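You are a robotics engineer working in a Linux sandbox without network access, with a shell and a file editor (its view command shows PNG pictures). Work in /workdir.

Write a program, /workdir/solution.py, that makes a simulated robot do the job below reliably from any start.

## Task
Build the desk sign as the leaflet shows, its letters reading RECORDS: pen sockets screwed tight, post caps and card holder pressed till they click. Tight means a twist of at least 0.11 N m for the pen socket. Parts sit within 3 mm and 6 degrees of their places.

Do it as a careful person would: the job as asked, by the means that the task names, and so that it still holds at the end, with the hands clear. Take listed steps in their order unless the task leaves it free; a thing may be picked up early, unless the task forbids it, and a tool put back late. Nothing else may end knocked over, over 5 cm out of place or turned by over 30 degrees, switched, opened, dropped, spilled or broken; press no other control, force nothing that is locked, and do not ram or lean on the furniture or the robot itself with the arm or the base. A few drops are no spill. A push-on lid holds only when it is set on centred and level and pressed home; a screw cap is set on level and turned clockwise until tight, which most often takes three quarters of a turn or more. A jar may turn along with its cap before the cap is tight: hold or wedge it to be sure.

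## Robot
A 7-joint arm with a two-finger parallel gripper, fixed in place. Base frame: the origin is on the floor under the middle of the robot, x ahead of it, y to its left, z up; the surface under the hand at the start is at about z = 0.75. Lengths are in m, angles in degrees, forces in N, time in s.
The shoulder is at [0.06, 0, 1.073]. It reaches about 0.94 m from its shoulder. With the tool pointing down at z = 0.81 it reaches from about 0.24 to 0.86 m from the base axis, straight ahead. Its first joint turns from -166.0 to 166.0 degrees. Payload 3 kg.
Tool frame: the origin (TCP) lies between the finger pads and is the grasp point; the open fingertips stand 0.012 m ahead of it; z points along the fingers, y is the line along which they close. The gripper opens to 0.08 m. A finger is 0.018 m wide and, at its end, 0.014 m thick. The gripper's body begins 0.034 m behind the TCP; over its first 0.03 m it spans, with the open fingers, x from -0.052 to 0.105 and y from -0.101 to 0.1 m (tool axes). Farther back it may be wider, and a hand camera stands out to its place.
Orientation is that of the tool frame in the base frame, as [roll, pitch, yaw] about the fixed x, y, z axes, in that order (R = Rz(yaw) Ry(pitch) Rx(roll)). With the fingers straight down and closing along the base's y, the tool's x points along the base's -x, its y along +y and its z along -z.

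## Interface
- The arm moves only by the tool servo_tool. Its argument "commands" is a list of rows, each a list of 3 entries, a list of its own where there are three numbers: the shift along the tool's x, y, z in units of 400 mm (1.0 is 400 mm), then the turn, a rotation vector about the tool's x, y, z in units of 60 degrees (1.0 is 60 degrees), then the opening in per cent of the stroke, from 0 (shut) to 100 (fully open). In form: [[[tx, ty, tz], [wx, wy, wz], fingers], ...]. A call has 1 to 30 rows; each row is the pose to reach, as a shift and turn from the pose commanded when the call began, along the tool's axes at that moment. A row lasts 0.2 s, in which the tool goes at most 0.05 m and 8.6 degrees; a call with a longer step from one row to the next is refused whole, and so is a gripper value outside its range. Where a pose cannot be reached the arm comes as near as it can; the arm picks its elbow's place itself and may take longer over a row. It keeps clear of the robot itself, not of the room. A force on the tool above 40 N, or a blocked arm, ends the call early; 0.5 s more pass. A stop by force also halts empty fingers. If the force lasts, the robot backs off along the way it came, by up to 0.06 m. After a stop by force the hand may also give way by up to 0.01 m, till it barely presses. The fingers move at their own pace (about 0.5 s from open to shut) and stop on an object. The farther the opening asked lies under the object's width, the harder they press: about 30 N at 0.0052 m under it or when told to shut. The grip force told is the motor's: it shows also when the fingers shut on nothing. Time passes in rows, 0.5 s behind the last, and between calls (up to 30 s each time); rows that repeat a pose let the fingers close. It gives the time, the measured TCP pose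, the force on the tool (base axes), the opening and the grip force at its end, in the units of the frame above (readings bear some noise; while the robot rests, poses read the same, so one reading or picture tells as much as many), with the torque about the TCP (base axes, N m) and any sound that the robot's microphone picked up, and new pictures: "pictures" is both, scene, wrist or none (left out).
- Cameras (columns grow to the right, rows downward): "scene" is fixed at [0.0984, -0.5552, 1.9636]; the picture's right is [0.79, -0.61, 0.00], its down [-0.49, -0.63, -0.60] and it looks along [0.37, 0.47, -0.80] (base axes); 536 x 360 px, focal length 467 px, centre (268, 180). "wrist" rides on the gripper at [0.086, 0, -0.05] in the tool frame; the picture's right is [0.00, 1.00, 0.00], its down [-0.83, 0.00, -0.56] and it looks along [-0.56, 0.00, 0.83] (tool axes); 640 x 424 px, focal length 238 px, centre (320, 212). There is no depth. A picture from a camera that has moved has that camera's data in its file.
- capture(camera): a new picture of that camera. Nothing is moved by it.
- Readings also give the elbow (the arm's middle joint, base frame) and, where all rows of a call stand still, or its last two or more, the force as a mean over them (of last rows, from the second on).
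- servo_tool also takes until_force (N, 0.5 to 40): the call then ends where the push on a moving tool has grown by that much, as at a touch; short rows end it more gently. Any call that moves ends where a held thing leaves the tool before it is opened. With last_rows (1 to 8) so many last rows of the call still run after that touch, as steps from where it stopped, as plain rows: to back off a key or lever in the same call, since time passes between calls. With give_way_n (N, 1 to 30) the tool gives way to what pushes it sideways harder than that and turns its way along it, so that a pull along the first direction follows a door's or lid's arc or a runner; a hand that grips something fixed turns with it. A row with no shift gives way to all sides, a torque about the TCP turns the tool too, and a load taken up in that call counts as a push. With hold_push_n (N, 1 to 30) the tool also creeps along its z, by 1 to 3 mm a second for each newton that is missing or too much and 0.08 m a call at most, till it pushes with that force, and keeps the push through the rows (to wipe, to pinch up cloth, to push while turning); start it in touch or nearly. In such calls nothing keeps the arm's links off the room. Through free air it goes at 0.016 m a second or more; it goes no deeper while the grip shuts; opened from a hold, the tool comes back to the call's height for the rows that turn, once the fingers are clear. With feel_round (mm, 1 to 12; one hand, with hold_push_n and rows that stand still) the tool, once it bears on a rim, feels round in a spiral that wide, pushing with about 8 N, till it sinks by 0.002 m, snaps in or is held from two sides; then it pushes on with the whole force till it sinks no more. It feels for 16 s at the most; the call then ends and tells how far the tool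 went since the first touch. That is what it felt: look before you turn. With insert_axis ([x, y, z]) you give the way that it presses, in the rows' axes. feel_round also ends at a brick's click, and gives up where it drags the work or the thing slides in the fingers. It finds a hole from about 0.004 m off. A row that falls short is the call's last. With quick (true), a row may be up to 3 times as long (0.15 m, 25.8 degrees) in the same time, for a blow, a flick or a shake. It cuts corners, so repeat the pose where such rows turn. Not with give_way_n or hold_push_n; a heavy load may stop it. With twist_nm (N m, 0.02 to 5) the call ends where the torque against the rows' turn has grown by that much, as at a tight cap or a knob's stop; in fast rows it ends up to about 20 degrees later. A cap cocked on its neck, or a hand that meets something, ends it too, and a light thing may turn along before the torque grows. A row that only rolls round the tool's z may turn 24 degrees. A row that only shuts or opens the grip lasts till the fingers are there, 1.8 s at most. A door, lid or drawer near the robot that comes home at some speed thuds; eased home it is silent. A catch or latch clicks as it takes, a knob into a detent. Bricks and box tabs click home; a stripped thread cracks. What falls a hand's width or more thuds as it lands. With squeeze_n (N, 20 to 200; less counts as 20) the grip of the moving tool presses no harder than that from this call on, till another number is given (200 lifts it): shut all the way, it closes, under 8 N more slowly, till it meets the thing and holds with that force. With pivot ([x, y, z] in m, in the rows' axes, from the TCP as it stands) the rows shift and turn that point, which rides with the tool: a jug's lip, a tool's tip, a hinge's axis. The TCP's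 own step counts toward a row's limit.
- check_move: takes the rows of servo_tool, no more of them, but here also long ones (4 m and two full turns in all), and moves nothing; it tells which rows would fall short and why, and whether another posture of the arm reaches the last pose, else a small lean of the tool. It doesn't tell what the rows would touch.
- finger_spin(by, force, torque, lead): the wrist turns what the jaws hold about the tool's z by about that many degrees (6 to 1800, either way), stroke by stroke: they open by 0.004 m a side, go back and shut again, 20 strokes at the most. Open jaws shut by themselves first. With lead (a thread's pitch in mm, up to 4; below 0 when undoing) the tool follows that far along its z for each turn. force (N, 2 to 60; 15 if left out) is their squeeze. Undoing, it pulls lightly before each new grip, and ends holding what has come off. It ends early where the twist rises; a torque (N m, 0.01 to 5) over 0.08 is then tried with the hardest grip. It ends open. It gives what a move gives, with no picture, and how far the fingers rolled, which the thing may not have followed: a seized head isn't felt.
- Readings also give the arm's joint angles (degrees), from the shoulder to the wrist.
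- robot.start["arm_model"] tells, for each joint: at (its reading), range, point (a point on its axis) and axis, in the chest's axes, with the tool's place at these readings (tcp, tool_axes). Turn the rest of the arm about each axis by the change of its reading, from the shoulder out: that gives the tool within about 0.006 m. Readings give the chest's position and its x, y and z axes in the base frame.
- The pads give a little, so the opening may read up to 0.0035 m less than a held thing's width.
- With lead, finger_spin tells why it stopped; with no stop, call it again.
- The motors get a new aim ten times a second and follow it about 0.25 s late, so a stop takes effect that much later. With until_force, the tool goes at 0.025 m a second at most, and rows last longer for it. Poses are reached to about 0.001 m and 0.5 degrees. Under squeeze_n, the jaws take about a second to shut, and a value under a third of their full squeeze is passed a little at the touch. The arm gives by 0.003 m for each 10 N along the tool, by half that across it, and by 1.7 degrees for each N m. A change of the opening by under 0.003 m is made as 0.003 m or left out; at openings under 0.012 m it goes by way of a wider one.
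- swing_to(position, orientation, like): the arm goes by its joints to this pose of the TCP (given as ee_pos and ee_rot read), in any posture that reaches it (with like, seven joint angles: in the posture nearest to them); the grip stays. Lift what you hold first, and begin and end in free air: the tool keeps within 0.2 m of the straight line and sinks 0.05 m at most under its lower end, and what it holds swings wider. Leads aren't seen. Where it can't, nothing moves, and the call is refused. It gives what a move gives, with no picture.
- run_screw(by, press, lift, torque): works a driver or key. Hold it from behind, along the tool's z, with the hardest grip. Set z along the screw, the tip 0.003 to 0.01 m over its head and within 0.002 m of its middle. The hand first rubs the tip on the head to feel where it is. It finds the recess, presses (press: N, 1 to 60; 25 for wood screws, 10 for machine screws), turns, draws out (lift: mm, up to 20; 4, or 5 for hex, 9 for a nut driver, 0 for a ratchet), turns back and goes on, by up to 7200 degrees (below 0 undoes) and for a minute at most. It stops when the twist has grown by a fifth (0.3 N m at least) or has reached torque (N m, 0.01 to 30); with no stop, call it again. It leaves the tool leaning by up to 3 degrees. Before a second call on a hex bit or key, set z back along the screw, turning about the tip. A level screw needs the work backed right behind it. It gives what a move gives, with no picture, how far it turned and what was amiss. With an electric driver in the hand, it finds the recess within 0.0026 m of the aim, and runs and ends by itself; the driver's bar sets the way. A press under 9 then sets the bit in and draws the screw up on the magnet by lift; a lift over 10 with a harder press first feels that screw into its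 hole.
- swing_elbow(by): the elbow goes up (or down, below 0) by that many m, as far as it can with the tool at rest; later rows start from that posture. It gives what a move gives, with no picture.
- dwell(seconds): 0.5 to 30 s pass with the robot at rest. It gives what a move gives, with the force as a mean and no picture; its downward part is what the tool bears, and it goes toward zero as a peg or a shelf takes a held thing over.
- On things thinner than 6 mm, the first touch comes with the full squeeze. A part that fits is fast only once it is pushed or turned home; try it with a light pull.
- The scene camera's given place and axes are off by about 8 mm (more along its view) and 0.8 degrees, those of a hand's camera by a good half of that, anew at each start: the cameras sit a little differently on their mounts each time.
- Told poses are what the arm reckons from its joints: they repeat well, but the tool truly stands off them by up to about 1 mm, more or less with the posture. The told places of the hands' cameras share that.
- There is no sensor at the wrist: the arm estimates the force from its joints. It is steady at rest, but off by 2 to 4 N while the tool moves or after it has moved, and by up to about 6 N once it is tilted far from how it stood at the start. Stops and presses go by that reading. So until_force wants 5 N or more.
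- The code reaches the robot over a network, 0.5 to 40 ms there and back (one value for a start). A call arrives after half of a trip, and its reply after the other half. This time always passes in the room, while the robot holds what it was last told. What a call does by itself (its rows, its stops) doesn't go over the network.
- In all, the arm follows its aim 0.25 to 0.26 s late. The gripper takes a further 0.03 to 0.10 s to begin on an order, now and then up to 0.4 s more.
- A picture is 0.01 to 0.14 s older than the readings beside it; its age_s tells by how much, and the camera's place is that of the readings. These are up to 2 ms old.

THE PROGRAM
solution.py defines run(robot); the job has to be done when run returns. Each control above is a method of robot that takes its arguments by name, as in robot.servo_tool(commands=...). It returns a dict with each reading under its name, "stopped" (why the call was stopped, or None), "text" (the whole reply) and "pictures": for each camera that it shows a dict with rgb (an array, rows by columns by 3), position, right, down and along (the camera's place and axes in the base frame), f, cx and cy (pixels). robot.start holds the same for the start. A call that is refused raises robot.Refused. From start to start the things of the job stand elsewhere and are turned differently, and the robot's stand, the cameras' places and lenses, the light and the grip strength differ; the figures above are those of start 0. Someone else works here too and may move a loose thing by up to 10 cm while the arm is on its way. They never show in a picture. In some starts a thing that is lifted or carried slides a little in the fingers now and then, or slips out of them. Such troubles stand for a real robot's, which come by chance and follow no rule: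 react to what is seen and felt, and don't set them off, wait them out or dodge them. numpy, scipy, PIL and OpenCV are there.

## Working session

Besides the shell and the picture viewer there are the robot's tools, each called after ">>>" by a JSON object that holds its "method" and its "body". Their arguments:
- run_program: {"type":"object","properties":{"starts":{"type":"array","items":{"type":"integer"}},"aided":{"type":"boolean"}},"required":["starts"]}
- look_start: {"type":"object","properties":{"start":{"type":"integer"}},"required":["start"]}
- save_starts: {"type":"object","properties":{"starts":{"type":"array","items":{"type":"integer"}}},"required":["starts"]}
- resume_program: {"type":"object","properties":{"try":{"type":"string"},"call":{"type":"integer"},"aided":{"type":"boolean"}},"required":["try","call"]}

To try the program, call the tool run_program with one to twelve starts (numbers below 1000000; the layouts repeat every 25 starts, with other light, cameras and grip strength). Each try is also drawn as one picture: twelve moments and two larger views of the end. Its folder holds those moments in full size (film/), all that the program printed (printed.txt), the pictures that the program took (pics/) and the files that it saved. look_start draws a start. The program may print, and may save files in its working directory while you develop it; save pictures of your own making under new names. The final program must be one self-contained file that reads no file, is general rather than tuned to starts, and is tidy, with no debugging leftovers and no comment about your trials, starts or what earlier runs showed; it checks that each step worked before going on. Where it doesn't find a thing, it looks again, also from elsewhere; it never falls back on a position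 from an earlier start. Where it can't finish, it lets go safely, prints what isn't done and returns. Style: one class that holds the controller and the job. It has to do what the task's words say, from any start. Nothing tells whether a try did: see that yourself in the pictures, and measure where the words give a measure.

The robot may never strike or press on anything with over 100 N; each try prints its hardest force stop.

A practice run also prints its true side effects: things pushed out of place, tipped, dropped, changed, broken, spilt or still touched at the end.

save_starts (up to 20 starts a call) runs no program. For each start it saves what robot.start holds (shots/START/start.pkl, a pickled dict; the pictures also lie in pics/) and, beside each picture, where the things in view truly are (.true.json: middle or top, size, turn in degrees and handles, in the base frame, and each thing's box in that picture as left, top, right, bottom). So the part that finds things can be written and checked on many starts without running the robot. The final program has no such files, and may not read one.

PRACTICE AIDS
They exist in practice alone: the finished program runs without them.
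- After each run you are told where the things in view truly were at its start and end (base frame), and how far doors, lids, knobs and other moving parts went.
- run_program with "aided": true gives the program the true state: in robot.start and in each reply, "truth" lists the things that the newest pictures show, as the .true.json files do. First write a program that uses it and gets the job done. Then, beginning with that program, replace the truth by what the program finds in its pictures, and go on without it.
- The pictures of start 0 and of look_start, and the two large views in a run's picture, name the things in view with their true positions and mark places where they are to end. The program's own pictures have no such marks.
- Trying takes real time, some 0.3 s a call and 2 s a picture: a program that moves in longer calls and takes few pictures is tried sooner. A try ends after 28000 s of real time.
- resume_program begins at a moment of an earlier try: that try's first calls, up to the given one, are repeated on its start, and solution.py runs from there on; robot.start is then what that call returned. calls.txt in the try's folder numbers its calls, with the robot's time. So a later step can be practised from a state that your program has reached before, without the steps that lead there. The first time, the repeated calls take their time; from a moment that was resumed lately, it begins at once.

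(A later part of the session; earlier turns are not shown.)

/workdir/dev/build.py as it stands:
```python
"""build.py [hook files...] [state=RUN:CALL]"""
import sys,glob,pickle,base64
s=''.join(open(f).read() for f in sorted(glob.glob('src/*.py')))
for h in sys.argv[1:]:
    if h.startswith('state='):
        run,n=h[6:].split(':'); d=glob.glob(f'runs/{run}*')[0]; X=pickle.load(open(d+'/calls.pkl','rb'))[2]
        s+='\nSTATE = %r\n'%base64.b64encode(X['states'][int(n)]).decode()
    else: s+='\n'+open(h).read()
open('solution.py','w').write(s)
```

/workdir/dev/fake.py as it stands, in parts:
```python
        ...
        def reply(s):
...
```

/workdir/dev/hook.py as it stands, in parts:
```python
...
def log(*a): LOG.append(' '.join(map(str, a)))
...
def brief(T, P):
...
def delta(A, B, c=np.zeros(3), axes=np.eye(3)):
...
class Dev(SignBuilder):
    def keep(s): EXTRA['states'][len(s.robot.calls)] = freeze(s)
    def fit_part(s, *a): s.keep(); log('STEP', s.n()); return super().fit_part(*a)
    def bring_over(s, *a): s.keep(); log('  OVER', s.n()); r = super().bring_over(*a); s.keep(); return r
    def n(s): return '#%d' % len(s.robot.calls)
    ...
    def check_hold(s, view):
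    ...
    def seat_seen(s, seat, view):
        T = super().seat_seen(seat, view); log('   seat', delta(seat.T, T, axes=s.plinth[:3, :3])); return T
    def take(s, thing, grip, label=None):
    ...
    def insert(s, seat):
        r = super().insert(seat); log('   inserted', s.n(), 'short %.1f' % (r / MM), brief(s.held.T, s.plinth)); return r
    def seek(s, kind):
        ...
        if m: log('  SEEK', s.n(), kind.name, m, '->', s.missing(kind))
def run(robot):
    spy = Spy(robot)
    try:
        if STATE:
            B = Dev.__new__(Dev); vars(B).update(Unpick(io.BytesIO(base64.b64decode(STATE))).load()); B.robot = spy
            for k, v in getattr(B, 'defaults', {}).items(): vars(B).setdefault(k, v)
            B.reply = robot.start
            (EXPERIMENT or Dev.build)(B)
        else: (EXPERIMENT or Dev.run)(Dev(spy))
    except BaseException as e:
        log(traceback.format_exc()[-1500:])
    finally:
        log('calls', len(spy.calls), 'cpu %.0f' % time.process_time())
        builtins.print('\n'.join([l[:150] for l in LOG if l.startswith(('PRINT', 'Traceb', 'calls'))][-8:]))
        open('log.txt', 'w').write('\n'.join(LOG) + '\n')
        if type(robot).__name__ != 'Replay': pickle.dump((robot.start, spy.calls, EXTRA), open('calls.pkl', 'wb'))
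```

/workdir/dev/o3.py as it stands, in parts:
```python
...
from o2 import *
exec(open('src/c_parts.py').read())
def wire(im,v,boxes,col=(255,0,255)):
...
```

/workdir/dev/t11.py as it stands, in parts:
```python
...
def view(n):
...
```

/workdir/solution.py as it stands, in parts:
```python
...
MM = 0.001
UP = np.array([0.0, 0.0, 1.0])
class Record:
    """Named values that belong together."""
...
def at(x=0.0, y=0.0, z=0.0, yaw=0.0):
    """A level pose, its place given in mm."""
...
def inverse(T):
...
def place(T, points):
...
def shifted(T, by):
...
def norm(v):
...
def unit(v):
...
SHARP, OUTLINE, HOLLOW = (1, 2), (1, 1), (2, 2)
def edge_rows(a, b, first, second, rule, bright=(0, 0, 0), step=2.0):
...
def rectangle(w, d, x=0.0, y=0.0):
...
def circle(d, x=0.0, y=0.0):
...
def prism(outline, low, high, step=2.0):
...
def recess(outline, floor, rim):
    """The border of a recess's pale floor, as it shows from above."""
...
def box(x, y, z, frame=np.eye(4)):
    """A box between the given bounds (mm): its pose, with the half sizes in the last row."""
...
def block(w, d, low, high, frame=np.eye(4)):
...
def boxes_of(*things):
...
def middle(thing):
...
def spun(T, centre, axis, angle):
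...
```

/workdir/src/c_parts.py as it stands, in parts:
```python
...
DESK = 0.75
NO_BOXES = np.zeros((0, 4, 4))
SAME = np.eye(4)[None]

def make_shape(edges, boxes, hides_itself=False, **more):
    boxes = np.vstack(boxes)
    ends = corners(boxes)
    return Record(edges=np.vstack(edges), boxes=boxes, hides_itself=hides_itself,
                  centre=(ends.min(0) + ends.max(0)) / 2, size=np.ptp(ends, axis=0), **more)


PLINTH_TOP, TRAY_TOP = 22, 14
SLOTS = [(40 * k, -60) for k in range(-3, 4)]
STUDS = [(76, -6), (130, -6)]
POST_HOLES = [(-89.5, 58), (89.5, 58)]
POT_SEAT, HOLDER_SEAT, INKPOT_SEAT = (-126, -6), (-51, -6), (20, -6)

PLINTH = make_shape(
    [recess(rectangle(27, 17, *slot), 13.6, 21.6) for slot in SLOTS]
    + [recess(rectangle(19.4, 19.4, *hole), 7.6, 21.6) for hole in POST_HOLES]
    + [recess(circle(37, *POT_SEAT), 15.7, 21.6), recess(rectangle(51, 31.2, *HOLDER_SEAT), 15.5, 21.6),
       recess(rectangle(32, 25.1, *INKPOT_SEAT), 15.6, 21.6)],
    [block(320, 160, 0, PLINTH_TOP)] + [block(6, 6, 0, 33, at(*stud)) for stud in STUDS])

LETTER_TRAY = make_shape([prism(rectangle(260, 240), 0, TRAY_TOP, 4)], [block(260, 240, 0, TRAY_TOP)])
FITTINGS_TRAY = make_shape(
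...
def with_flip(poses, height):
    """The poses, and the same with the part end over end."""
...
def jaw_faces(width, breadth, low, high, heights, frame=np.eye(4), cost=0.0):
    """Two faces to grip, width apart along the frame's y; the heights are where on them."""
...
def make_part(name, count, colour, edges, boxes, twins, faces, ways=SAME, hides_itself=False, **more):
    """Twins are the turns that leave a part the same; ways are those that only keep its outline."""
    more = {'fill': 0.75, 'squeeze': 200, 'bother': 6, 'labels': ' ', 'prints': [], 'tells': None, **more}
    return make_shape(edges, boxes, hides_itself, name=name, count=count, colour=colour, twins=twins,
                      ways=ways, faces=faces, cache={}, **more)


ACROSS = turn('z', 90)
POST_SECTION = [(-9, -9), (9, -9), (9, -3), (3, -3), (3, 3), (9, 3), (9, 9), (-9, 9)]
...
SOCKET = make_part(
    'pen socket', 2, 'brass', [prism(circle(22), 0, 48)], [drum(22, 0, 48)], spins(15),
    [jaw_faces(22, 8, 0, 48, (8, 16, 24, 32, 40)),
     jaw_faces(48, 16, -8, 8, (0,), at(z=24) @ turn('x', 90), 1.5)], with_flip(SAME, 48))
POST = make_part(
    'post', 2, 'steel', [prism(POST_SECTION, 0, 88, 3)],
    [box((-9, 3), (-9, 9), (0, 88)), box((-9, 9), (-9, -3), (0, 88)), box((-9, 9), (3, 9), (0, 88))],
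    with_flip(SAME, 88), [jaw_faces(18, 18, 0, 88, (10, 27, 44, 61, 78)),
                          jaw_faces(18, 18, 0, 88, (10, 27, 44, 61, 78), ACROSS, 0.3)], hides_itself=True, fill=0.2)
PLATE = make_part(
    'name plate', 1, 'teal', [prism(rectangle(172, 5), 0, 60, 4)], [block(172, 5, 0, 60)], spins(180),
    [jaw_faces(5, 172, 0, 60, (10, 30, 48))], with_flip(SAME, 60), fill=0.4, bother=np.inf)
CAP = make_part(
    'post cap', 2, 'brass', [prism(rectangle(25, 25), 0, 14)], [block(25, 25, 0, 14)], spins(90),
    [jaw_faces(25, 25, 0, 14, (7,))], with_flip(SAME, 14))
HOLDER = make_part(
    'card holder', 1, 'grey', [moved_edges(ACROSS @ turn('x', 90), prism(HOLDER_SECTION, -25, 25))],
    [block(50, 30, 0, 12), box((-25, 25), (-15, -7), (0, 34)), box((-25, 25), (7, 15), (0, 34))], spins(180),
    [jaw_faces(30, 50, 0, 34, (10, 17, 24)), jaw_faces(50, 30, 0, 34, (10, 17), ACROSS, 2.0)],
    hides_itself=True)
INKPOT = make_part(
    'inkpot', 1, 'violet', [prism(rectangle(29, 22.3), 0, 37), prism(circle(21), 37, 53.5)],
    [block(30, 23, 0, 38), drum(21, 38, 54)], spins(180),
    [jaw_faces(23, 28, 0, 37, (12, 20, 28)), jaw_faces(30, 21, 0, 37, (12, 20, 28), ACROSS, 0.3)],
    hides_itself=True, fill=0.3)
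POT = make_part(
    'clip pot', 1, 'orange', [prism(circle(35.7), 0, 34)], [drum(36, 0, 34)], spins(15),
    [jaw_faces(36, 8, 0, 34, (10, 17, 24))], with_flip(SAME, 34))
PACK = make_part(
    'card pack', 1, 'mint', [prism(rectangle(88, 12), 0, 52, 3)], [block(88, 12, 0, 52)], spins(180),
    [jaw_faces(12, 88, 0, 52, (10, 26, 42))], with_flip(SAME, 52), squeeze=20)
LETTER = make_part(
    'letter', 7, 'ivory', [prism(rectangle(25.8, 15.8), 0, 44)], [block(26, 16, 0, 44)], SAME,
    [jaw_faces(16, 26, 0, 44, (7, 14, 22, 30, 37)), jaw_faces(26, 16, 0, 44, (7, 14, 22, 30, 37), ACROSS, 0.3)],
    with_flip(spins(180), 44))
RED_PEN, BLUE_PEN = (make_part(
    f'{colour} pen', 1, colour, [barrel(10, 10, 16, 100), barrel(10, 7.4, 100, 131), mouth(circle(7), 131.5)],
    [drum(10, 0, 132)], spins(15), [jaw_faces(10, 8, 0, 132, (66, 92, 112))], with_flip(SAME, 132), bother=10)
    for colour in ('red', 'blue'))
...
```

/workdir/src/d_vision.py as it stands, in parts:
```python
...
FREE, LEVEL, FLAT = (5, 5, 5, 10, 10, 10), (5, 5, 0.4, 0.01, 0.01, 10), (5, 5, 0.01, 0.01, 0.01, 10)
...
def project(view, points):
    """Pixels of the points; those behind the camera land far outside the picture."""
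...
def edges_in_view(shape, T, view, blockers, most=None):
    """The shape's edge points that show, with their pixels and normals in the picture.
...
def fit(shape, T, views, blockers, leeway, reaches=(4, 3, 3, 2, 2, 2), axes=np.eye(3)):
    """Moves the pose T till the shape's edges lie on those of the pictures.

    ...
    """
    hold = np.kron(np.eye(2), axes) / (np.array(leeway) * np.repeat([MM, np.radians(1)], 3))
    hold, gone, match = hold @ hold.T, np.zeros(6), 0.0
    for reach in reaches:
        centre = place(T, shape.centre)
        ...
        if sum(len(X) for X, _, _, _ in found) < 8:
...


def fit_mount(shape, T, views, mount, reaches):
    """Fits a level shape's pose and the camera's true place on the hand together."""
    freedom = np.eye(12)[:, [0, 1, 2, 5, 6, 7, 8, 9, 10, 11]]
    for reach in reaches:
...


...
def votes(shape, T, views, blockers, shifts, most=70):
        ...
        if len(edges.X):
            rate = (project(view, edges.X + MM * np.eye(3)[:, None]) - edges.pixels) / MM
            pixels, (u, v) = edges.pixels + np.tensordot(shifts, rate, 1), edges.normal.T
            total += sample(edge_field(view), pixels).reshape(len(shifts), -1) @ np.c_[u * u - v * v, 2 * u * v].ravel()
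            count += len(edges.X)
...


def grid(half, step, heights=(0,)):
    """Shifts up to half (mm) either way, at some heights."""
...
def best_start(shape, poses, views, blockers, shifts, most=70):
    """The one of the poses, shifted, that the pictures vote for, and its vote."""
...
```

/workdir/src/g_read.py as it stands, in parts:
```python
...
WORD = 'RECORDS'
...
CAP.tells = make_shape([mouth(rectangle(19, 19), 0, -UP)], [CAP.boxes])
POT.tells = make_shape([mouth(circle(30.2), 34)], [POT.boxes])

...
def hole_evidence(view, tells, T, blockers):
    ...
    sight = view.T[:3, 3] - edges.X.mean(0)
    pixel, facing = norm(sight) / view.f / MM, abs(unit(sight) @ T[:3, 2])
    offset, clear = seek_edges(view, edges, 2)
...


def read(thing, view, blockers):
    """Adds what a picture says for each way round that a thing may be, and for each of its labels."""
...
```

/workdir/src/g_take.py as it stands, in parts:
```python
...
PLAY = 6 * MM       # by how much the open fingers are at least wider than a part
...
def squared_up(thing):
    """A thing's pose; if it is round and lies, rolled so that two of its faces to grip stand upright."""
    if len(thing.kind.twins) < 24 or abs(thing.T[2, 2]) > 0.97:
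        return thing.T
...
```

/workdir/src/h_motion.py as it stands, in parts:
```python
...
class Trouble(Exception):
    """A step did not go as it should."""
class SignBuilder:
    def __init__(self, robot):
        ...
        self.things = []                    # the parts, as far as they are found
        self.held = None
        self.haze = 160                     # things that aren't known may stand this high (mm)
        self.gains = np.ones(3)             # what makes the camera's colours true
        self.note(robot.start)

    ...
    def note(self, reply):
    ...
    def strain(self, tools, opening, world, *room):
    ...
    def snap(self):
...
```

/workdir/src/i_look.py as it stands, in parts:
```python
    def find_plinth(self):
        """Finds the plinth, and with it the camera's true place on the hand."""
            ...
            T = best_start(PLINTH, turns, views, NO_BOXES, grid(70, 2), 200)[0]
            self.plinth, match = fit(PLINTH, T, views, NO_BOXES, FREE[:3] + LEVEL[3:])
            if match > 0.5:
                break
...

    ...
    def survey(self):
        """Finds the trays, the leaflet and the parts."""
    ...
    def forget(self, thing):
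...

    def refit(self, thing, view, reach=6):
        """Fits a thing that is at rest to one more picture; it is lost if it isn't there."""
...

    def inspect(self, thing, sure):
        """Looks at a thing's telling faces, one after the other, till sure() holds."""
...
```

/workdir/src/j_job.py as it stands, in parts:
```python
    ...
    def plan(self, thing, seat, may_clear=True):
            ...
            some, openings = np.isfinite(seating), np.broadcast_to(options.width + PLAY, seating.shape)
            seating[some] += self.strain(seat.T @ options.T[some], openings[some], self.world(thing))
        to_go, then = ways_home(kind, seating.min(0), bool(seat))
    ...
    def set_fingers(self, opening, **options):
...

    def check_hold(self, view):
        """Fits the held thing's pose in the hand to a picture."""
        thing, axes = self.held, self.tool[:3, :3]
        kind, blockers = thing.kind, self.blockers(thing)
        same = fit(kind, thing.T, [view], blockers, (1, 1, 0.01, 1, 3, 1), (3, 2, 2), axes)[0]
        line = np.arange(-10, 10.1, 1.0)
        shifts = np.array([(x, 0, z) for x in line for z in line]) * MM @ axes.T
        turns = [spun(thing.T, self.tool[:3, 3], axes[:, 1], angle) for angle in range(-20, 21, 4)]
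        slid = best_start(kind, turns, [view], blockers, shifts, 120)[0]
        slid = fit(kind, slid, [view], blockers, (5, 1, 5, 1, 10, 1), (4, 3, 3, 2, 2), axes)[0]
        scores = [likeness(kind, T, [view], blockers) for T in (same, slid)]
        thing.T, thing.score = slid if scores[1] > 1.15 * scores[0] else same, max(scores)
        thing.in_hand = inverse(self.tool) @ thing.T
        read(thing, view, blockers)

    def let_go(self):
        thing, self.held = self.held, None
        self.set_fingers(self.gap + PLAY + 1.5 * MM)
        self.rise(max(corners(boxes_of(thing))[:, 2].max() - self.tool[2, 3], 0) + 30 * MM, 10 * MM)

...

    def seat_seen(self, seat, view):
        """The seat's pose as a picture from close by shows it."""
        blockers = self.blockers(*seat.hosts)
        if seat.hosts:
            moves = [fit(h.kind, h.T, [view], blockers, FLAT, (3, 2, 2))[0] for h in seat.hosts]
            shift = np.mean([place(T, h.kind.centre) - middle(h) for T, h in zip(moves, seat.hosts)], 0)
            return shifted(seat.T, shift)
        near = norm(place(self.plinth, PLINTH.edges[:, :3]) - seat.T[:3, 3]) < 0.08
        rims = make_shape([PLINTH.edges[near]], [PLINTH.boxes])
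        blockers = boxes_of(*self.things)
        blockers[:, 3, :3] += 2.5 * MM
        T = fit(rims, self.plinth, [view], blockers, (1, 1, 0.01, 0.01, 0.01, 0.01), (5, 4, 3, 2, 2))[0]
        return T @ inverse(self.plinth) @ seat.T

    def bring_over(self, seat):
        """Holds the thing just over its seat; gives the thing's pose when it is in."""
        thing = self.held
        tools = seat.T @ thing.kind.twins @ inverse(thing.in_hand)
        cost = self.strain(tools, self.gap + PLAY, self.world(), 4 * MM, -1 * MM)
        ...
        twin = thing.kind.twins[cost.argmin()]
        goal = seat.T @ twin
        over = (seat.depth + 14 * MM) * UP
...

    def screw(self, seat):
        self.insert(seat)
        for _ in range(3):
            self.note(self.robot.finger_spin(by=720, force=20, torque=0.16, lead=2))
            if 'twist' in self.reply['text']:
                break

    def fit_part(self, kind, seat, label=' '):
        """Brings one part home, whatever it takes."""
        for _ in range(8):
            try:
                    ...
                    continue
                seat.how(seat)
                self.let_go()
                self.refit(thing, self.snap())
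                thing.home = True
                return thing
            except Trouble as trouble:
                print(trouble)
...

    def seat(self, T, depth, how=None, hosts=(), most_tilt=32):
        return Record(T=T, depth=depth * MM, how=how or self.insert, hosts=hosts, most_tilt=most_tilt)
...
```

View /workdir/v/a.png

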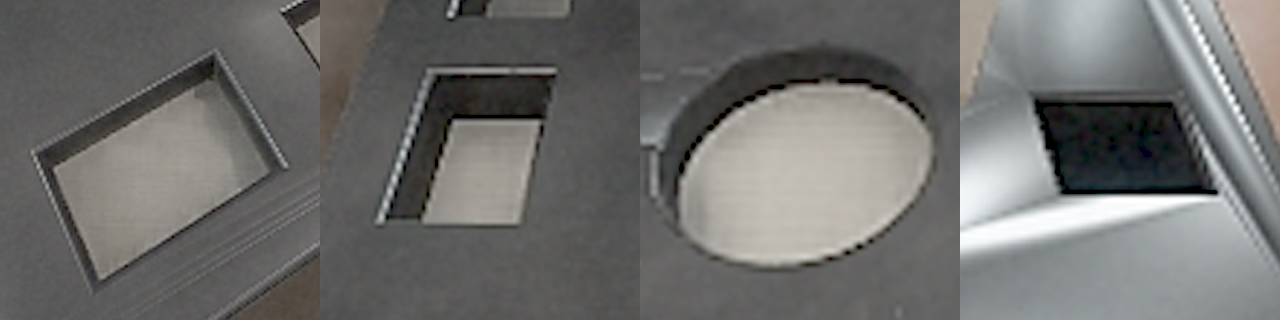

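```bash
cd /workdir; python - <<'E'
import re
def sub(p,a,b,n=1):
    s=open(p).read(); assert a in s,(p,a); open(p,'w').write(s.replace(a,b) if n==0 else s.replace(a,b,n))
def cut(p,a,b,new):
    s=open(p).read(); i=s.index(a); j=s.index(b,i) if b else len(s); open(p,'w').write(s[:i]+new+s[j:])
open('dev/ed.py','w').write('''def sub(p,a,b,n=1):
    p=_f(p); s=open(p).read(); assert a in s,(p,a); open(p,'w').write(s.replace(a,b) if n==0 else s.replace(a,b,n))
def cut(p,a,b,new):
    p=_f(p); s=open(p).read(); i=s.index(a); j=s.index(b,i) if b else len(s); open(p,'w').write(s[:i]+new+s[j:])
def _f(p):
    import glob
    return glob.glob(f'/workdir/src/{p}_*.py')[0] if len(p)==1 else '/workdir/'+p
''')
p='src/c_parts.py'
sub(p,"PLINTH_TOP, TRAY_TOP = 22, 14","PLINTH_TOP, TRAY_TOP = 24, 14")
cut(p,"PLINTH = make_shape(","LETTER_TRAY =",'''PLINTH = make_shape(
    [recess(rectangle(27, 17, *slot), 14, 22) for slot in SLOTS]
    + [recess(rectangle(19.4, 19.4, *hole), 8, 22) for hole in POST_HOLES]
    + [recess(outline, 16, 22) for outline in (
        circle(37, *POT_SEAT), rectangle(51, 31.2, *HOLDER_SEAT), rectangle(32, 25.1, *INKPOT_SEAT))],
    [block(320, 160, 0, PLINTH_TOP)] + [block(6, 6, 0, 33, at(*stud)) for stud in STUDS])

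''')
sub(p,"def make_shape(edges, boxes, hides_itself=False, **more):","def make_shape(edges, boxes, hides_itself=False, round=False, **more):")
sub(p,"hides_itself=hides_itself,\n","hides_itself=hides_itself, round=round,\n")
sub(p,"make_shape(edges, boxes, hides_itself, name=name, count=count, colour=colour, twins=twins,\n                      ways=ways,","make_shape(edges, boxes, hides_itself, len(twins) > 4, name=name, count=count, colour=colour,\n                      twins=twins, ways=ways,")
cut(p,"POST = make_part(","PLATE = make_part(",'''POST = make_part(
    'post', 2, 'steel', [prism(POST_SECTION, 16, 88, 3), prism(rectangle(18, 18), 0, 16, 3)],
    [box((-9, 3), (-9, 9), (0, 88)), box((-9, 9), (-9, -3), (0, 88)), box((-9, 9), (3, 9), (0, 88)), block(18, 18, 0, 16)],
    SAME, [jaw_faces(18, 18, 0, 88, (10, 27, 44, 61, 78), frame, cost) for frame, cost in ((np.eye(4), 0), (ACROSS, 0.3))],
    with_flip(SAME, 88), hides_itself=True, fill=0.2)
''')
p='src/g_read.py'
sub(p,"POT.tells =","POST.tells = make_shape([edge_rows([9, -9, 16], [9, 9, 16], [1, 0, 0], [1, 0, 0], HOLLOW, step=1)], [POST.boxes])\nPOT.tells =")
sub(p,"abs(unit(sight) @ T[:3, 2])","np.max(tells.edges[:, 6:9] @ T[:3, :3].T @ unit(sight))")
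p='src/g_take.py'
sub(p,"if len(thing.kind.twins) < 24 or","if not thing.kind.round or")
p='src/d_vision.py'
sub(p,"""    hold, gone, match = hold @ hold.T, np.zeros(6), 0.0
""","""    hold = np.c_[hold, np.r_[0, 0, 0, 1e4 * shape.round * T[:3, 2]]]
    hold, gone, match = hold @ hold.T, np.zeros(6), 0.0
""")
sub(p,"freedom = np.eye(12)[:, [0, 1, 2, 5, 6,","freedom = np.eye(12)[:, [0, 1, 5, 6,")
sub(p,'''"""Fits a level shape's pose and the camera's true place on the hand together."""''','''"""Fits the pose of a shape on the desk and the camera's true place on the hand together."""''')
sub(p,"def fit_mount(",'''def sighted(shape, T, view, blockers, doubt, turning, axes=np.eye(3)):
    """The pose T as one picture corrects it, and the share of the edges that match.

    A picture tells well in which direction a thing is, but not how far. That is settled by how
    much T is in doubt along each of the axes (mm).
    """
    seen, match = fit(shape, T, [view], blockers, (4, 4, 4, *turning), (5, 4, 3, 2, 2), axes)
    centre, eye = place(seen, shape.centre), view.T[:3, 3]
    off, ray = ((centre - point) @ axes / doubt / MM for point in (place(T, shape.centre), eye))
    return shifted(seen, (eye - centre) * (ray @ off) / (ray @ ray + 0.02 ** -2)), match


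def fit_mount(''')
sub(p,"""            rate = (project(view, edges.X + MM * np.eye(3)[:, None]) - edges.pixels) / MM
            pixels, (u, v) = edges.pixels + np.tensordot(shifts, rate, 1), edges.normal.T
""","""            c = np.float32(place(inverse(view.T), edges.X)) + np.float32(shifts @ view.T[:3, :3])[:, None]
            pixels, (u, v) = c[..., :2] / c[..., 2:] * view.f + view.centre, edges.normal.T
""")
p='src/i_look.py'
sub(p,"self.plinth, match = fit(PLINTH, T, views, NO_BOXES, FREE[:3] + LEVEL[3:])\n","T, match = fit(PLINTH, T, views, NO_BOXES, FREE[:3] + LEVEL[3:])\n            self.plinth = shifted(T, (DESK - T[2, 3]) * UP)\n")
cut(p,"    def refit(self, thing","    def inspect(",'''    def refit(self, thing, view, reach=12):
        """Fits a thing that is at rest to one more picture; it is lost if it isn't there."""
        kind, blockers, turning = thing.kind, self.blockers(thing), (0.01, 0.01, 5)
        if edges_in_view(kind, thing.T, view, blockers).share < 0.25:
            return
        T, thing.score = sighted(kind, thing.T, view, blockers, (1.5, 1.5, 0.6), turning)
        if thing.score < 0.8:
            angles = np.linspace(-reach, reach, 7) * 0.04 / norm(kind.size) if abs(thing.T[2, 2]) < 0.97 or not kind.round else [0]
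            turns = [spun(thing.T, middle(thing), UP, angle) for angle in angles]
            start = best_start(kind, turns, [view], blockers, grid(reach, 0.75), 120)[0]
            other, match = sighted(kind, start, view, blockers, (3, 3, 0.6), turning)
            if match > 1.2 * thing.score + 0.05:
                T, thing.score = other, match
        if thing.score < 0.33:
            self.forget(thing)
            raise Trouble(f'the {kind.name} is not where it was')
        thing.T = shifted(T, (thing.T[2, 3] - T[2, 3]) * UP)
        read(thing, view, blockers)

''')
p='src/j_job.py'
cut(p,"    def check_hold(self, view):","    def let_go(",'''    def check_hold(self, view):
        """Fits the held thing's pose in the hand to a picture; it may have slid or turned."""
        thing, axes = self.held, self.tool[:3, :3]
        kind, blockers = thing.kind, self.blockers(thing)
        T, thing.score = sighted(kind, thing.T, view, blockers, (1, 0.3, 1.5), (0.5, 1.5, 0.5), axes)
        if thing.score < 0.8:
            shifts = grid(12, 0.75)[:, [0, 2, 1]] @ axes.T
            turns = [spun(thing.T, self.tool[:3, 3], axes[:, 1], angle) for angle in range(-24, 25, 4)]
            start = best_start(kind, turns, [view], blockers, shifts, 120)[0]
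            other, match = sighted(kind, start, view, blockers, (5, 0.3, 5), (0.5, 10, 0.5), axes)
            if match > 1.2 * thing.score + 0.05:
                T, thing.score = other, match
        thing.T, thing.in_hand = T, inverse(self.tool) @ T
        read(thing, view, blockers)

''')
cut(p,"    def seat_seen(self","    def bring_over(",'''    def seat_seen(self, seat, view):
        """The seat's pose as a picture from close by shows it."""
        T, hosts = self.plinth @ seat.T, [self.seated[host] for host in seat.hosts]
        if hosts:
            for host in hosts:
                self.refit(host, view, 4)
            off = [(host.T - self.plinth @ place_of.T)[:3, 3] for host, place_of in zip(hosts, seat.hosts)]
            return shifted(T, np.mean(off, 0) * [1, 1, 0])
        near = norm(PLINTH.edges[:, :3] - seat.T[:3, 3]) < 0.08
        rims = make_shape([PLINTH.edges[near]], [PLINTH.boxes])
        blockers = boxes_of(*self.things)
        blockers[:, 3, :3] += 2.5 * MM
        return fit(rims, self.plinth, [view], blockers, (1, 1, 0.01, 0.01, 0.01, 0.01), (5, 4, 3, 2, 2))[0] @ seat.T

''')
s=open(p).read()
s=s.replace("self.strain(seat.T @ options.T[some]","self.strain(self.plinth @ seat.T @ options.T[some]").replace("tools = seat.T @ thing.kind.twins","tools = self.plinth @ seat.T @ thing.kind.twins").replace("goal = seat.T @ twin","goal = self.plinth @ seat.T @ twin")
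s=s.replace('def fit_part(self, kind, seat, label=\' \'):\n        """Brings one part home, whatever it takes."""\n','def fit_part(self, seat):\n        """Brings one part home, whatever it takes."""\n        kind, label = seat.kind, seat.label\n')
s=s.replace("""                seat.how(seat)
                self.let_go()
                self.refit(thing, self.snap())
                thing.home = True
                return thing
""","""                getattr(self, seat.how)(seat)
                self.let_go()
                self.refit(thing, self.snap())
                thing.home, self.seated[seat] = True, thing
                return
""")
i=s.index("    def seat(self, T, depth"); j=s.index("def run(robot)")
s=s[:i]+'''    def build(self):
        for seat in SEATS:
            if seat not in self.seated:
                self.fit_part(seat)

    def run(self):
        self.find_plinth()
        self.survey()
        self.build()


'''+s[j:]
i=s.index("    def screw(self, seat):"); j=s.index("    def fit_part(")
s=s[:i]+'''    def screw(self, seat):
        self.insert(seat)
        for _ in range(3):
            self.note(self.robot.finger_spin(by=1080, force=15, torque=0.16, lead=1.25))
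            if self.reply['stopped']:
                break
        self.held.in_hand = inverse(self.tool) @ self.plinth @ seat.T

'''+s[j:]
s=s.replace("        thing, self.held = self.held, None\n        self.set_fingers(self.gap + PLAY + 1.5 * MM)","        thing, self.held = self.held, None\n        thing.T = self.tool @ thing.in_hand\n        self.set_fingers(self.gap + PLAY + 1.5 * MM)")
open(p,'w').write(s)
sub('src/h_motion.py',"        self.held = None\n","        self.held = None\n        self.seated = {}                    # by seat, the parts that are home\n        self.last_seen, self.last = {}, None\n")
open('src/g_take.py','a').write('''

# ---------------------------------------------------------------- the leaflet's steps

def make_seat(kind, T, depth, how='insert', hosts=(), label=' ', most_tilt=32):
    """A part's pose on the plinth, how deep it goes in (mm), and the seats of the parts that take it."""
    return Record(kind=kind, T=T, depth=depth * MM, how=how, hosts=hosts, label=label, most_tilt=most_tilt)


SOCKET_SEATS = [make_seat(SOCKET, at(*stud, PLINTH_TOP), 9, 'screw', most_tilt=1) for stud in STUDS]
POST_SEATS = [make_seat(POST, at(*hole, 8, yaw), 16) for hole, yaw in zip(POST_HOLES, (0, 180))]
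CARD_SEAT = make_seat(HOLDER, at(*HOLDER_SEAT, 16), 8, 'press')
SEATS = [
    *SOCKET_SEATS, *POST_SEATS, make_seat(PLATE, at(0, 58, 24), 72, hosts=POST_SEATS),
    *(make_seat(CAP, at(*hole, 88), 8, 'press', [post]) for hole, post in zip(POST_HOLES, POST_SEATS)),
    CARD_SEAT, make_seat(INKPOT, at(*INKPOT_SEAT, 16), 8), make_seat(POT, at(*POT_SEAT, 16), 8),
    make_seat(PACK, at(*HOLDER_SEAT, 28), 22, hosts=[CARD_SEAT]),
    *(make_seat(LETTER, at(*slot, 14), 10, label=letter) for slot, letter in zip(SLOTS, WORD)),
    *(make_seat(pen, at(*stud, 40), 32, hosts=[socket], most_tilt=95)
      for pen, stud, socket in zip((RED_PEN, BLUE_PEN), STUDS, SOCKET_SEATS))]
''')
p='dev/hook.py'
sub(p,"log('STEP', s.n())","log('STEP', s.n(), a[0].kind.name, a[0].label)")
sub(p,"log('   seat', delta(seat.T, T,","log('   seat', delta(s.plinth @ seat.T, T,")
sub(p,"r = super().insert(seat); log('   inserted', s.n(), 'short %.1f' % (r / MM), brief(s.held.T, s.plinth)); return r","r = super().insert(seat); log('   inserted', s.n(), 'short %.1f' % (r / MM), delta(s.goal, s.held.T, axes=s.tool[:3, :3])); return r")
sub(p,"r = super().bring_over(*a); s.keep(); return r","r = s.goal = super().bring_over(*a); s.keep(); return r")
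E
python dev/build.py dev/hook.py; python -c "exec(open('solution.py').read())"
```

```text
(no output)
```

>>> {"method": "run_program", "body": {"starts": [14]}}

```text
start 14: the program ran to its end; ended at 1011 s after 514 calls; force stops 0; side effects: none; picture: runs/013_start14/film.png
truly, at the start (base frame, m): sign plinth middle [0.635, 0.01, 0.766], turned -90.0 degrees; letter block middle [0.565, 0.365, 0.78], turned -90.0 degrees; letter block middle [0.63, 0.335, 0.78], turned -90.0 degrees; letter block middle [0.465, 0.235, 0.772], turned 102.0 degrees; letter block middle [0.565, 0.425, 0.78], turned -90.0 degrees; letter block middle [0.63, 0.275, 0.78], turned -90.0 degrees; letter block middle [0.793, 0.42, 0.772], turned -14.0 degrees; letter block middle [0.565, 0.305, 0.78], turned -90.0 degrees; grooved post middle [0.698, 0.43, 0.802], turned -90.0 degrees; grooved post middle [0.698, 0.375, 0.802], turned -90.0 degrees; name plate middle [0.75, 0.335, 0.788], turned -90.0 degrees; red desk pen middle [0.734, -0.413, 0.834], turned -90.0 degrees; blue desk pen middle [0.735, -0.353, 0.834], turned -90.0 degrees; clip pot middle [0.631, -0.275, 0.781], turned -13.0 degrees; card pack middle [0.735, -0.25, 0.794], turned -90.0 degrees; violet inkpot middle [0.567, -0.273, 0.791], turned 67.0 degrees
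truly, at the end (base frame, m): sign plinth middle [0.633, 0.01, 0.766], turned -91.0 degrees; letter block middle [0.565, 0.365, 0.78], turned -90.0 degrees; letter block middle [0.63, 0.335, 0.78], turned -90.0 degrees; letter block middle [0.465, 0.235, 0.772], turned 102.0 degrees; letter block middle [0.565, 0.425, 0.78], turned -90.0 degrees; letter block middle [0.63, 0.275, 0.78], turned -90.0 degrees; letter block middle [0.793, 0.42, 0.772], turned -14.0 degrees; letter block middle [0.565, 0.305, 0.78], turned -90.0 degrees; grooved post middle [0.698, 0.43, 0.802], turned -90.0 degrees; grooved post middle [0.692, 0.099, 0.802], turned -90.0 degrees; name plate middle [0.75, 0.335, 0.788], turned -90.0 degrees; red desk pen middle [0.734, -0.413, 0.834], turned -90.0 degrees; blue desk pen middle [0.735, -0.353, 0.834], turned -90.0 degrees; clip pot middle [0.631, -0.275, 0.781], turned -13.0 degrees; card pack middle [0.735, -0.25, 0.794], turned -90.0 degrees; violet inkpot middle [0.567, -0.273, 0.791], turned 67.0 degrees
PRINT the post is not where it was
PRINT no post is to be seen
PRINT no post is to be seen
PRINT no post is to be seen
PRINT no post is to be seen
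PRINT no post is to be seen
Traceback (most recent call last):
  File "solution.py", line 1795, in run
    else: (EXPERIMENT or Dev.run)(Dev(spy))
          ~~~~~~~~~~~~~~~~~~~~~
calls 514 cpu 169
```

```bash
cd /workdir; grep -v "^SURVEY\|until_for=9" runs/013_start14/log.txt | cut -c1-165 | sed 's/pen socket/sock/' | head -90
```

```text
STEP #52 sock  
  TAKE #52 sock   (370.8 31.9 24.6 | -90.0 0.0 147.2) tool (349.8 -0.5 32.1 | -179.6 -10.6 -117.9) open 30 cost 11.0 rough cpu 25
   refit #55 sock 0.70 (371.2 31.6 24.6 | -90.0 0.0 146.6) [0.1 -0.1 0.0 | -0.0 0.0 -0.6] [ 0.4 -0.5]
   refit #58 sock 0.62 (371.2 31.8 24.6 | -90.0 0.0 146.9) [0.1 0.1 0.0 | -0.0 0.0 0.4] [ 0.5 -0.8]
   hold #63 0.55 [-0.2 0.4 -0.7 | 0.1 -2.5 -0.6]
     #65 servo_ until_for=6 z 18.5 F [-2.2, 2.7, -0.8] gap 21.1 row 7: touch 
   refit #68 sock 0.73 (410.3 -197.9 10.9 | -90.0 0.0 149.5) [-1.5 1.6 0.0 | -0.0 0.0 -0.5] [ 0.3 -1.9]
  TAKE #68 sock   (410.3 -197.9 10.9 | -90.0 0.0 149.5) tool (399.2 -216.8 18.6 | -180.0 -15.0 -120.5) open 28 cost 10.4 aside cpu 26
   refit #70 sock 0.69 (410.3 -197.6 10.9 | -90.0 0.0 149.4) [-0.0 0.4 0.0 | -0.0 0.0 -0.1] [ 0.1 -2. ]
   refit #73 sock 0.65 (410.3 -197.7 10.9 | -90.0 0.0 149.7) [0.0 -0.1 0.0 | -0.0 0.0 0.3] [ 0.2 -2.6]
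   hold #77 0.81 [0.3 -0.2 -0.7 | 0.0 0.8 -0.1]
     #79 servo_ until_for=6 z 18.6 F [-0.7, 1.3, 2.5] gap 21.8 row 9: touch 
   refit #82 sock 0.80 (388.2 -198.3 10.9 | -90.0 -0.0 -150.3) [0.0 0.5 0.0 | -0.0 -0.0 -0.3] [-0.1 -3.4]
  TAKE #82 sock   (388.2 -198.3 10.9 | -90.0 -0.0 -150.3) tool (407.0 -231.3 21.3 | 180.0 30.0 -60.3) open 28 cost 7.0 aside cpu 27
   refit #85 sock 0.76 (388.5 -198.5 10.9 | -90.0 -0.0 -150.3) [0.2 -0.2 0.0 | -0.0 -0.0 -0.0] [-0.2 -4.1]
   refit #88 sock 0.98 (388.8 -199.4 10.9 | -90.0 -0.0 -150.5) [0.3 -1.0 0.0 | -0.0 -0.0 -0.2] [-0.2 -4.8]
   hold #93 1.00 [0.3 -0.2 -1.6 | -0.0 -0.8 -0.1]
     #95 servo_ until_for=6 z 38.2 F [-2.6, 3.3, 0.3] gap 21.5 row 8: touch 
   refit #98 sock 1.00 (400.5 -220.3 0.0 | 0.0 -0.0 -150.0) [0.4 -0.7 0.0 | -0.0 0.0 0.0] [ 0.9 -5.9]
  TAKE #98 sock   (400.5 -220.3 0.0 | 0.0 -0.0 -150.0) tool (400.5 -220.3 32.0 | -180.0 0.0 120.0) open 28 cost 0.1 home cpu 28
   refit #103 sock 0.73 (400.5 -219.0 -0.0 | 0.0 -0.0 -150.0) [0.0 1.3 -0.0 | -0.0 -0.0 0.0] [ 0.9 -6.2]
   refit #106 sock 0.71 (400.0 -218.6 -0.0 | 0.0 -0.0 -150.0) [-0.5 0.4 -0.0 | -0.0 -0.0 0.0] [ 1.  -6.7]
  OVER #108
   hold #113 0.78 [-0.1 0.1 0.1 | 0.0 -0.9 0.0]
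   seat [0.6 -0.5 -0.0 | 0.0 0.0 -0.0]
     #116 servo_ until_for=7 z 60.2 F [-0.5, 0.6, 0.4] gap 21.8 row 10: touch 
   inserted #116 short 4.2 [-0.4 0.0 -4.2 | -0.1 -0.1 0.2]
     #117 finger by=1080 force=15 torque=0.16 lead=1.25 z 58.3 F [-1.1, 0.9, -0.7] gap 34.8  {'fingers rolled': 1080.0, 'strokes': 7}
     #118 finger by=1080 force=15 torque=0.16 lead=1.25 z 57.8 F [-1.1, -0.6, -0.2] gap 34.8 the twist at the wrist rose to the torque asked for {'fingers rolled': 3
   refit #121 sock 0.71 (76.7 -8.3 24.0 | 0.0 0.0 -0.0) [0.7 -2.3 0.0 | 0.0 0.0 -0.0] [ 2.4 -7.6]
STEP #121 sock  
   refit #125 sock 0.88 (257.9 42.7 24.7 | 90.0 -0.0 -120.3) [1.4 1.0 0.0 | 0.0 0.0 -0.2] [ 0.4 -0.6]
  TAKE #125 sock   (257.9 42.7 24.7 | 90.0 -0.0 -120.3) tool (236.9 54.1 33.1 | 178.9 -7.3 74.5) open 58 cost 12.9 rough cpu 30
   refit #129 sock 0.67 (258.4 42.9 24.7 | 90.0 -0.0 -119.5) [0.3 -0.1 0.0 | 0.0 0.0 0.8] [ 0.4 -0.6]
   refit #132 sock 0.67 (258.4 42.9 24.7 | 90.0 -0.0 -119.5) [0.0 0.0 0.0 | 0.0 0.0 0.0] [ 0.4 -0.6]
   hold #137 0.62 [0.1 -1.0 -0.2 | 1.0 0.3 -0.9]
     #139 servo_ until_for=6 z 20.2 F [-3.3, 0.3, -0.2] gap 47.7 row 9: touch 
   refit #142 sock 0.71 (416.7 -237.2 10.9 | 90.0 -15.0 -136.7) [-0.4 0.4 0.0 | 0.0 0.0 13.3] [ 0.4 -0.6]
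  TAKE #142 sock   (416.7 -237.2 10.9 | 90.0 -15.0 -136.7) tool (383.5 -201.9 19.4 | 180.0 -45.0 -46.7) open 28 cost 7.1 aside cpu 31
   refit #145 sock 0.81 (417.1 -237.0 10.9 | 90.0 -15.0 -136.4) [0.2 0.1 -0.0 | -0.0 0.0 0.3] [ 0.4 -0.6]
   refit #148 sock 0.80 (417.2 -236.4 10.9 | 90.0 -15.0 -135.1) [-0.2 0.2 0.0 | 0.0 0.0 1.2] [ 0.4 -0.6]
     #152 servo_  z 62.8 F [-0.7, 1.8, 0.2] gap 0.0 row 4: the held thing left the tool 
PRINT the sock slipped out
  SEEK #161 sock 1 -> 0
   refit #166 sock 0.71 (370.6 -186.0 11.1 | -90.0 -0.0 -134.3) [-0.3 -0.3 -0.0 | 0.0 0.0 -2.2] [-0.2 -0. ]
   refit #169 sock 0.86 (404.1 -219.6 11.1 | 90.0 -0.0 -134.3) [-0.8 -0.1 -0.0 | -0.0 -0.0 -0.0] [ 0.1 -1. ]
  TAKE #169 sock   (404.1 -219.6 11.1 | 90.0 -0.0 -134.3) tool (369.4 -185.7 19.5 | 180.0 -45.0 -44.3) open 28 cost 8.0 aside cpu 33
   refit #172 sock 0.78 (403.8 -220.8 11.1 | 90.0 -0.0 -135.9) [0.2 -0.7 0.0 | 0.0 -0.0 -1.5] [ 0.1 -1. ]
   refit #175 sock 0.65 (403.8 -220.8 11.1 | 90.0 -0.0 -136.6) [0.2 0.2 0.0 | 0.0 0.0 -0.7] [ 0.1 -1. ]
   hold #181 0.66 [0.4 -0.1 1.0 | -0.1 0.2 0.1]
     #183 servo_ until_for=6 z 48.9 F [-0.2, 0.7, -0.7] gap 21.5 row 11: touch 
   refit #186 sock 0.64 (400.7 -220.4 0.0 | 0.0 -0.0 -135.0) [0.5 -0.2 0.0 | 0.0 0.0 -0.0] [ 0.2 -1. ]
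  TAKE #186 sock   (400.7 -220.4 0.0 | 0.0 -0.0 -135.0) tool (400.7 -220.4 32.0 | -180.0 0.0 120.0) open 28 cost 0.1 home cpu 34
   refit #190 sock 0.74 (400.9 -218.9 -0.0 | 0.0 -0.0 -135.0) [0.2 1.5 -0.0 | -0.0 -0.0 -0.0] [ 0.  -1.3]
   refit #193 sock 0.73 (400.2 -218.2 -0.0 | 0.0 -0.0 -135.0) [-0.7 0.7 -0.0 | -0.0 -0.0 0.0] [ 0.1 -1.7]
  OVER #195
   hold #200 0.68 [-0.1 -0.2 -0.2 | 0.5 -0.5 0.0]
   seat [1.0 -1.5 0.0 | -0.0 -0.0 -0.0]
     #203 servo_ until_for=7 z 59.9 F [-1.8, 1.5, -0.4] gap 22.9 row 9: touch 
   inserted #203 short 3.9 [-0.3 -0.5 -3.9 | 0.1 0.2 0.0]
     #204 finger by=1080 force=15 torque=0.16 lead=1.25 z 58.5 F [-1.0, 0.9, -1.0] gap 35.9  {'fingers rolled': 1080.0, 'strokes': 7}
     #205 finger by=1080 force=15 torque=0.16 lead=1.25 z 58.0 F [0.4, 0.6, -1.2] gap 34.8 the twist at the wrist rose to the torque asked for {'fingers rolled': 359
   refit #208 sock 0.70 (130.6 -11.6 24.0 | 0.0 0.0 0.0) [0.6 -5.6 0.0 | 0.0 0.0 0.0] [ 1.2 -2.6]
STEP #208 post  
   refit #210 post 0.54 (-365.0 62.9 7.0 | 0.0 0.0 1.9) [0.1 -0.4 0.0 | 0.0 -0.0 2.8] [-0.1 -0.1]
  TAKE #210 post   (-365.0 62.9 7.0 | 0.0 0.0 1.9) tool (-364.9 62.9 68.0 | -180.0 0.0 1.9) open 24 cost 0.1 home cpu 36
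   refit #213 post 0.79 (-364.2 62.8 7.0 | 0.0 0.0 0.8) [0.7 -0.1 -0.0 | -0.0 -0.0 -1.1] [ 0.3 -0.9]
   refit #216 post 0.72 (-364.6 62.6 7.0 | 0.0 0.0 -0.2) [-0.3 -0.2 0.0 | 0.0 -0.0 -1.0] [ 1.4 -1.7]
  OVER #219
   hold #222 0.75 [0.1 -0.9 0.2 | 0.0 -1.4 -0.1]
   seat [0.2 -1.7 0.0 | -0.0 -0.0 -0.0]
   hold #224 0.73 [0.0 -0.0 0.1 | -0.0 1.1 -0.0]
   seat [0.4 -1.8 -0.0 | -0.0 -0.0 -0.0]
     #227 servo_ until_for=7 z 67.9 F [0.4, -1.1, 1.1] gap 18.1  
   inserted #227 short -1.4 [0.8 0.2 1.4 | -0.1 -0.2 0.3]
   refit #230 post 0.69 (-88.7 56.3 6.6 | -0.1 0.2 -0.4) [-0.3 0.3 -0.0 | 0.0 -0.0 -0.1] [ 3.8 -4. ]
STEP #230 post  
   refit #232 post 0.19 (-420.1 63.2 7.0 | -0.0 -0.0 179.1) [0.0 0.0 0.0 | 0.0 0.0 0.0] [0. 0.]
PRINT the post is not where it was
  SEEK #276 post 1 -> 0
   refit #279 post 0.20 (-62.6 -48.3 29.5 | 20.7 26.5 102.3) [0.0 0.0 0.0 | 0.0 0.0 0.0] [0. 0.]
PRINT the post is not where it was
  SEEK #289 post 1 -> 0
   refit #293 post 0.36 (-3.1 -61.9 30.4 | -87.8 5.9 -90.0) [-11.3 12.3 -0.0 | -0.0 0.0 1.0] [0. 0.]
   refit #296 post 0.33 (-2.3 -62.5 30.4 | -87.8 5.9 -90.2) [0.8 -0.7 -0.0 | -0.0 0.0 -0.1] [0. 0.]
  TAKE #296 post   (-2.3 -62.5 30.4 | -87.8 5.9 -90.2) tool (64.2 -64.0 43.2 | -173.3 27.7 3.0) open 24 cost 10.2 aside cpu 61
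   refit #299 post 0.22 (-2.3 -62.5 30.4 | -87.8 5.9 -90.2) [0.0 0.0 0.0 | 0.0 0.0 0.0] [0. 0.]
PRINT the post is not where it was
  SEEK #342 post 1 -> 1
PRINT no post is to be seen
```

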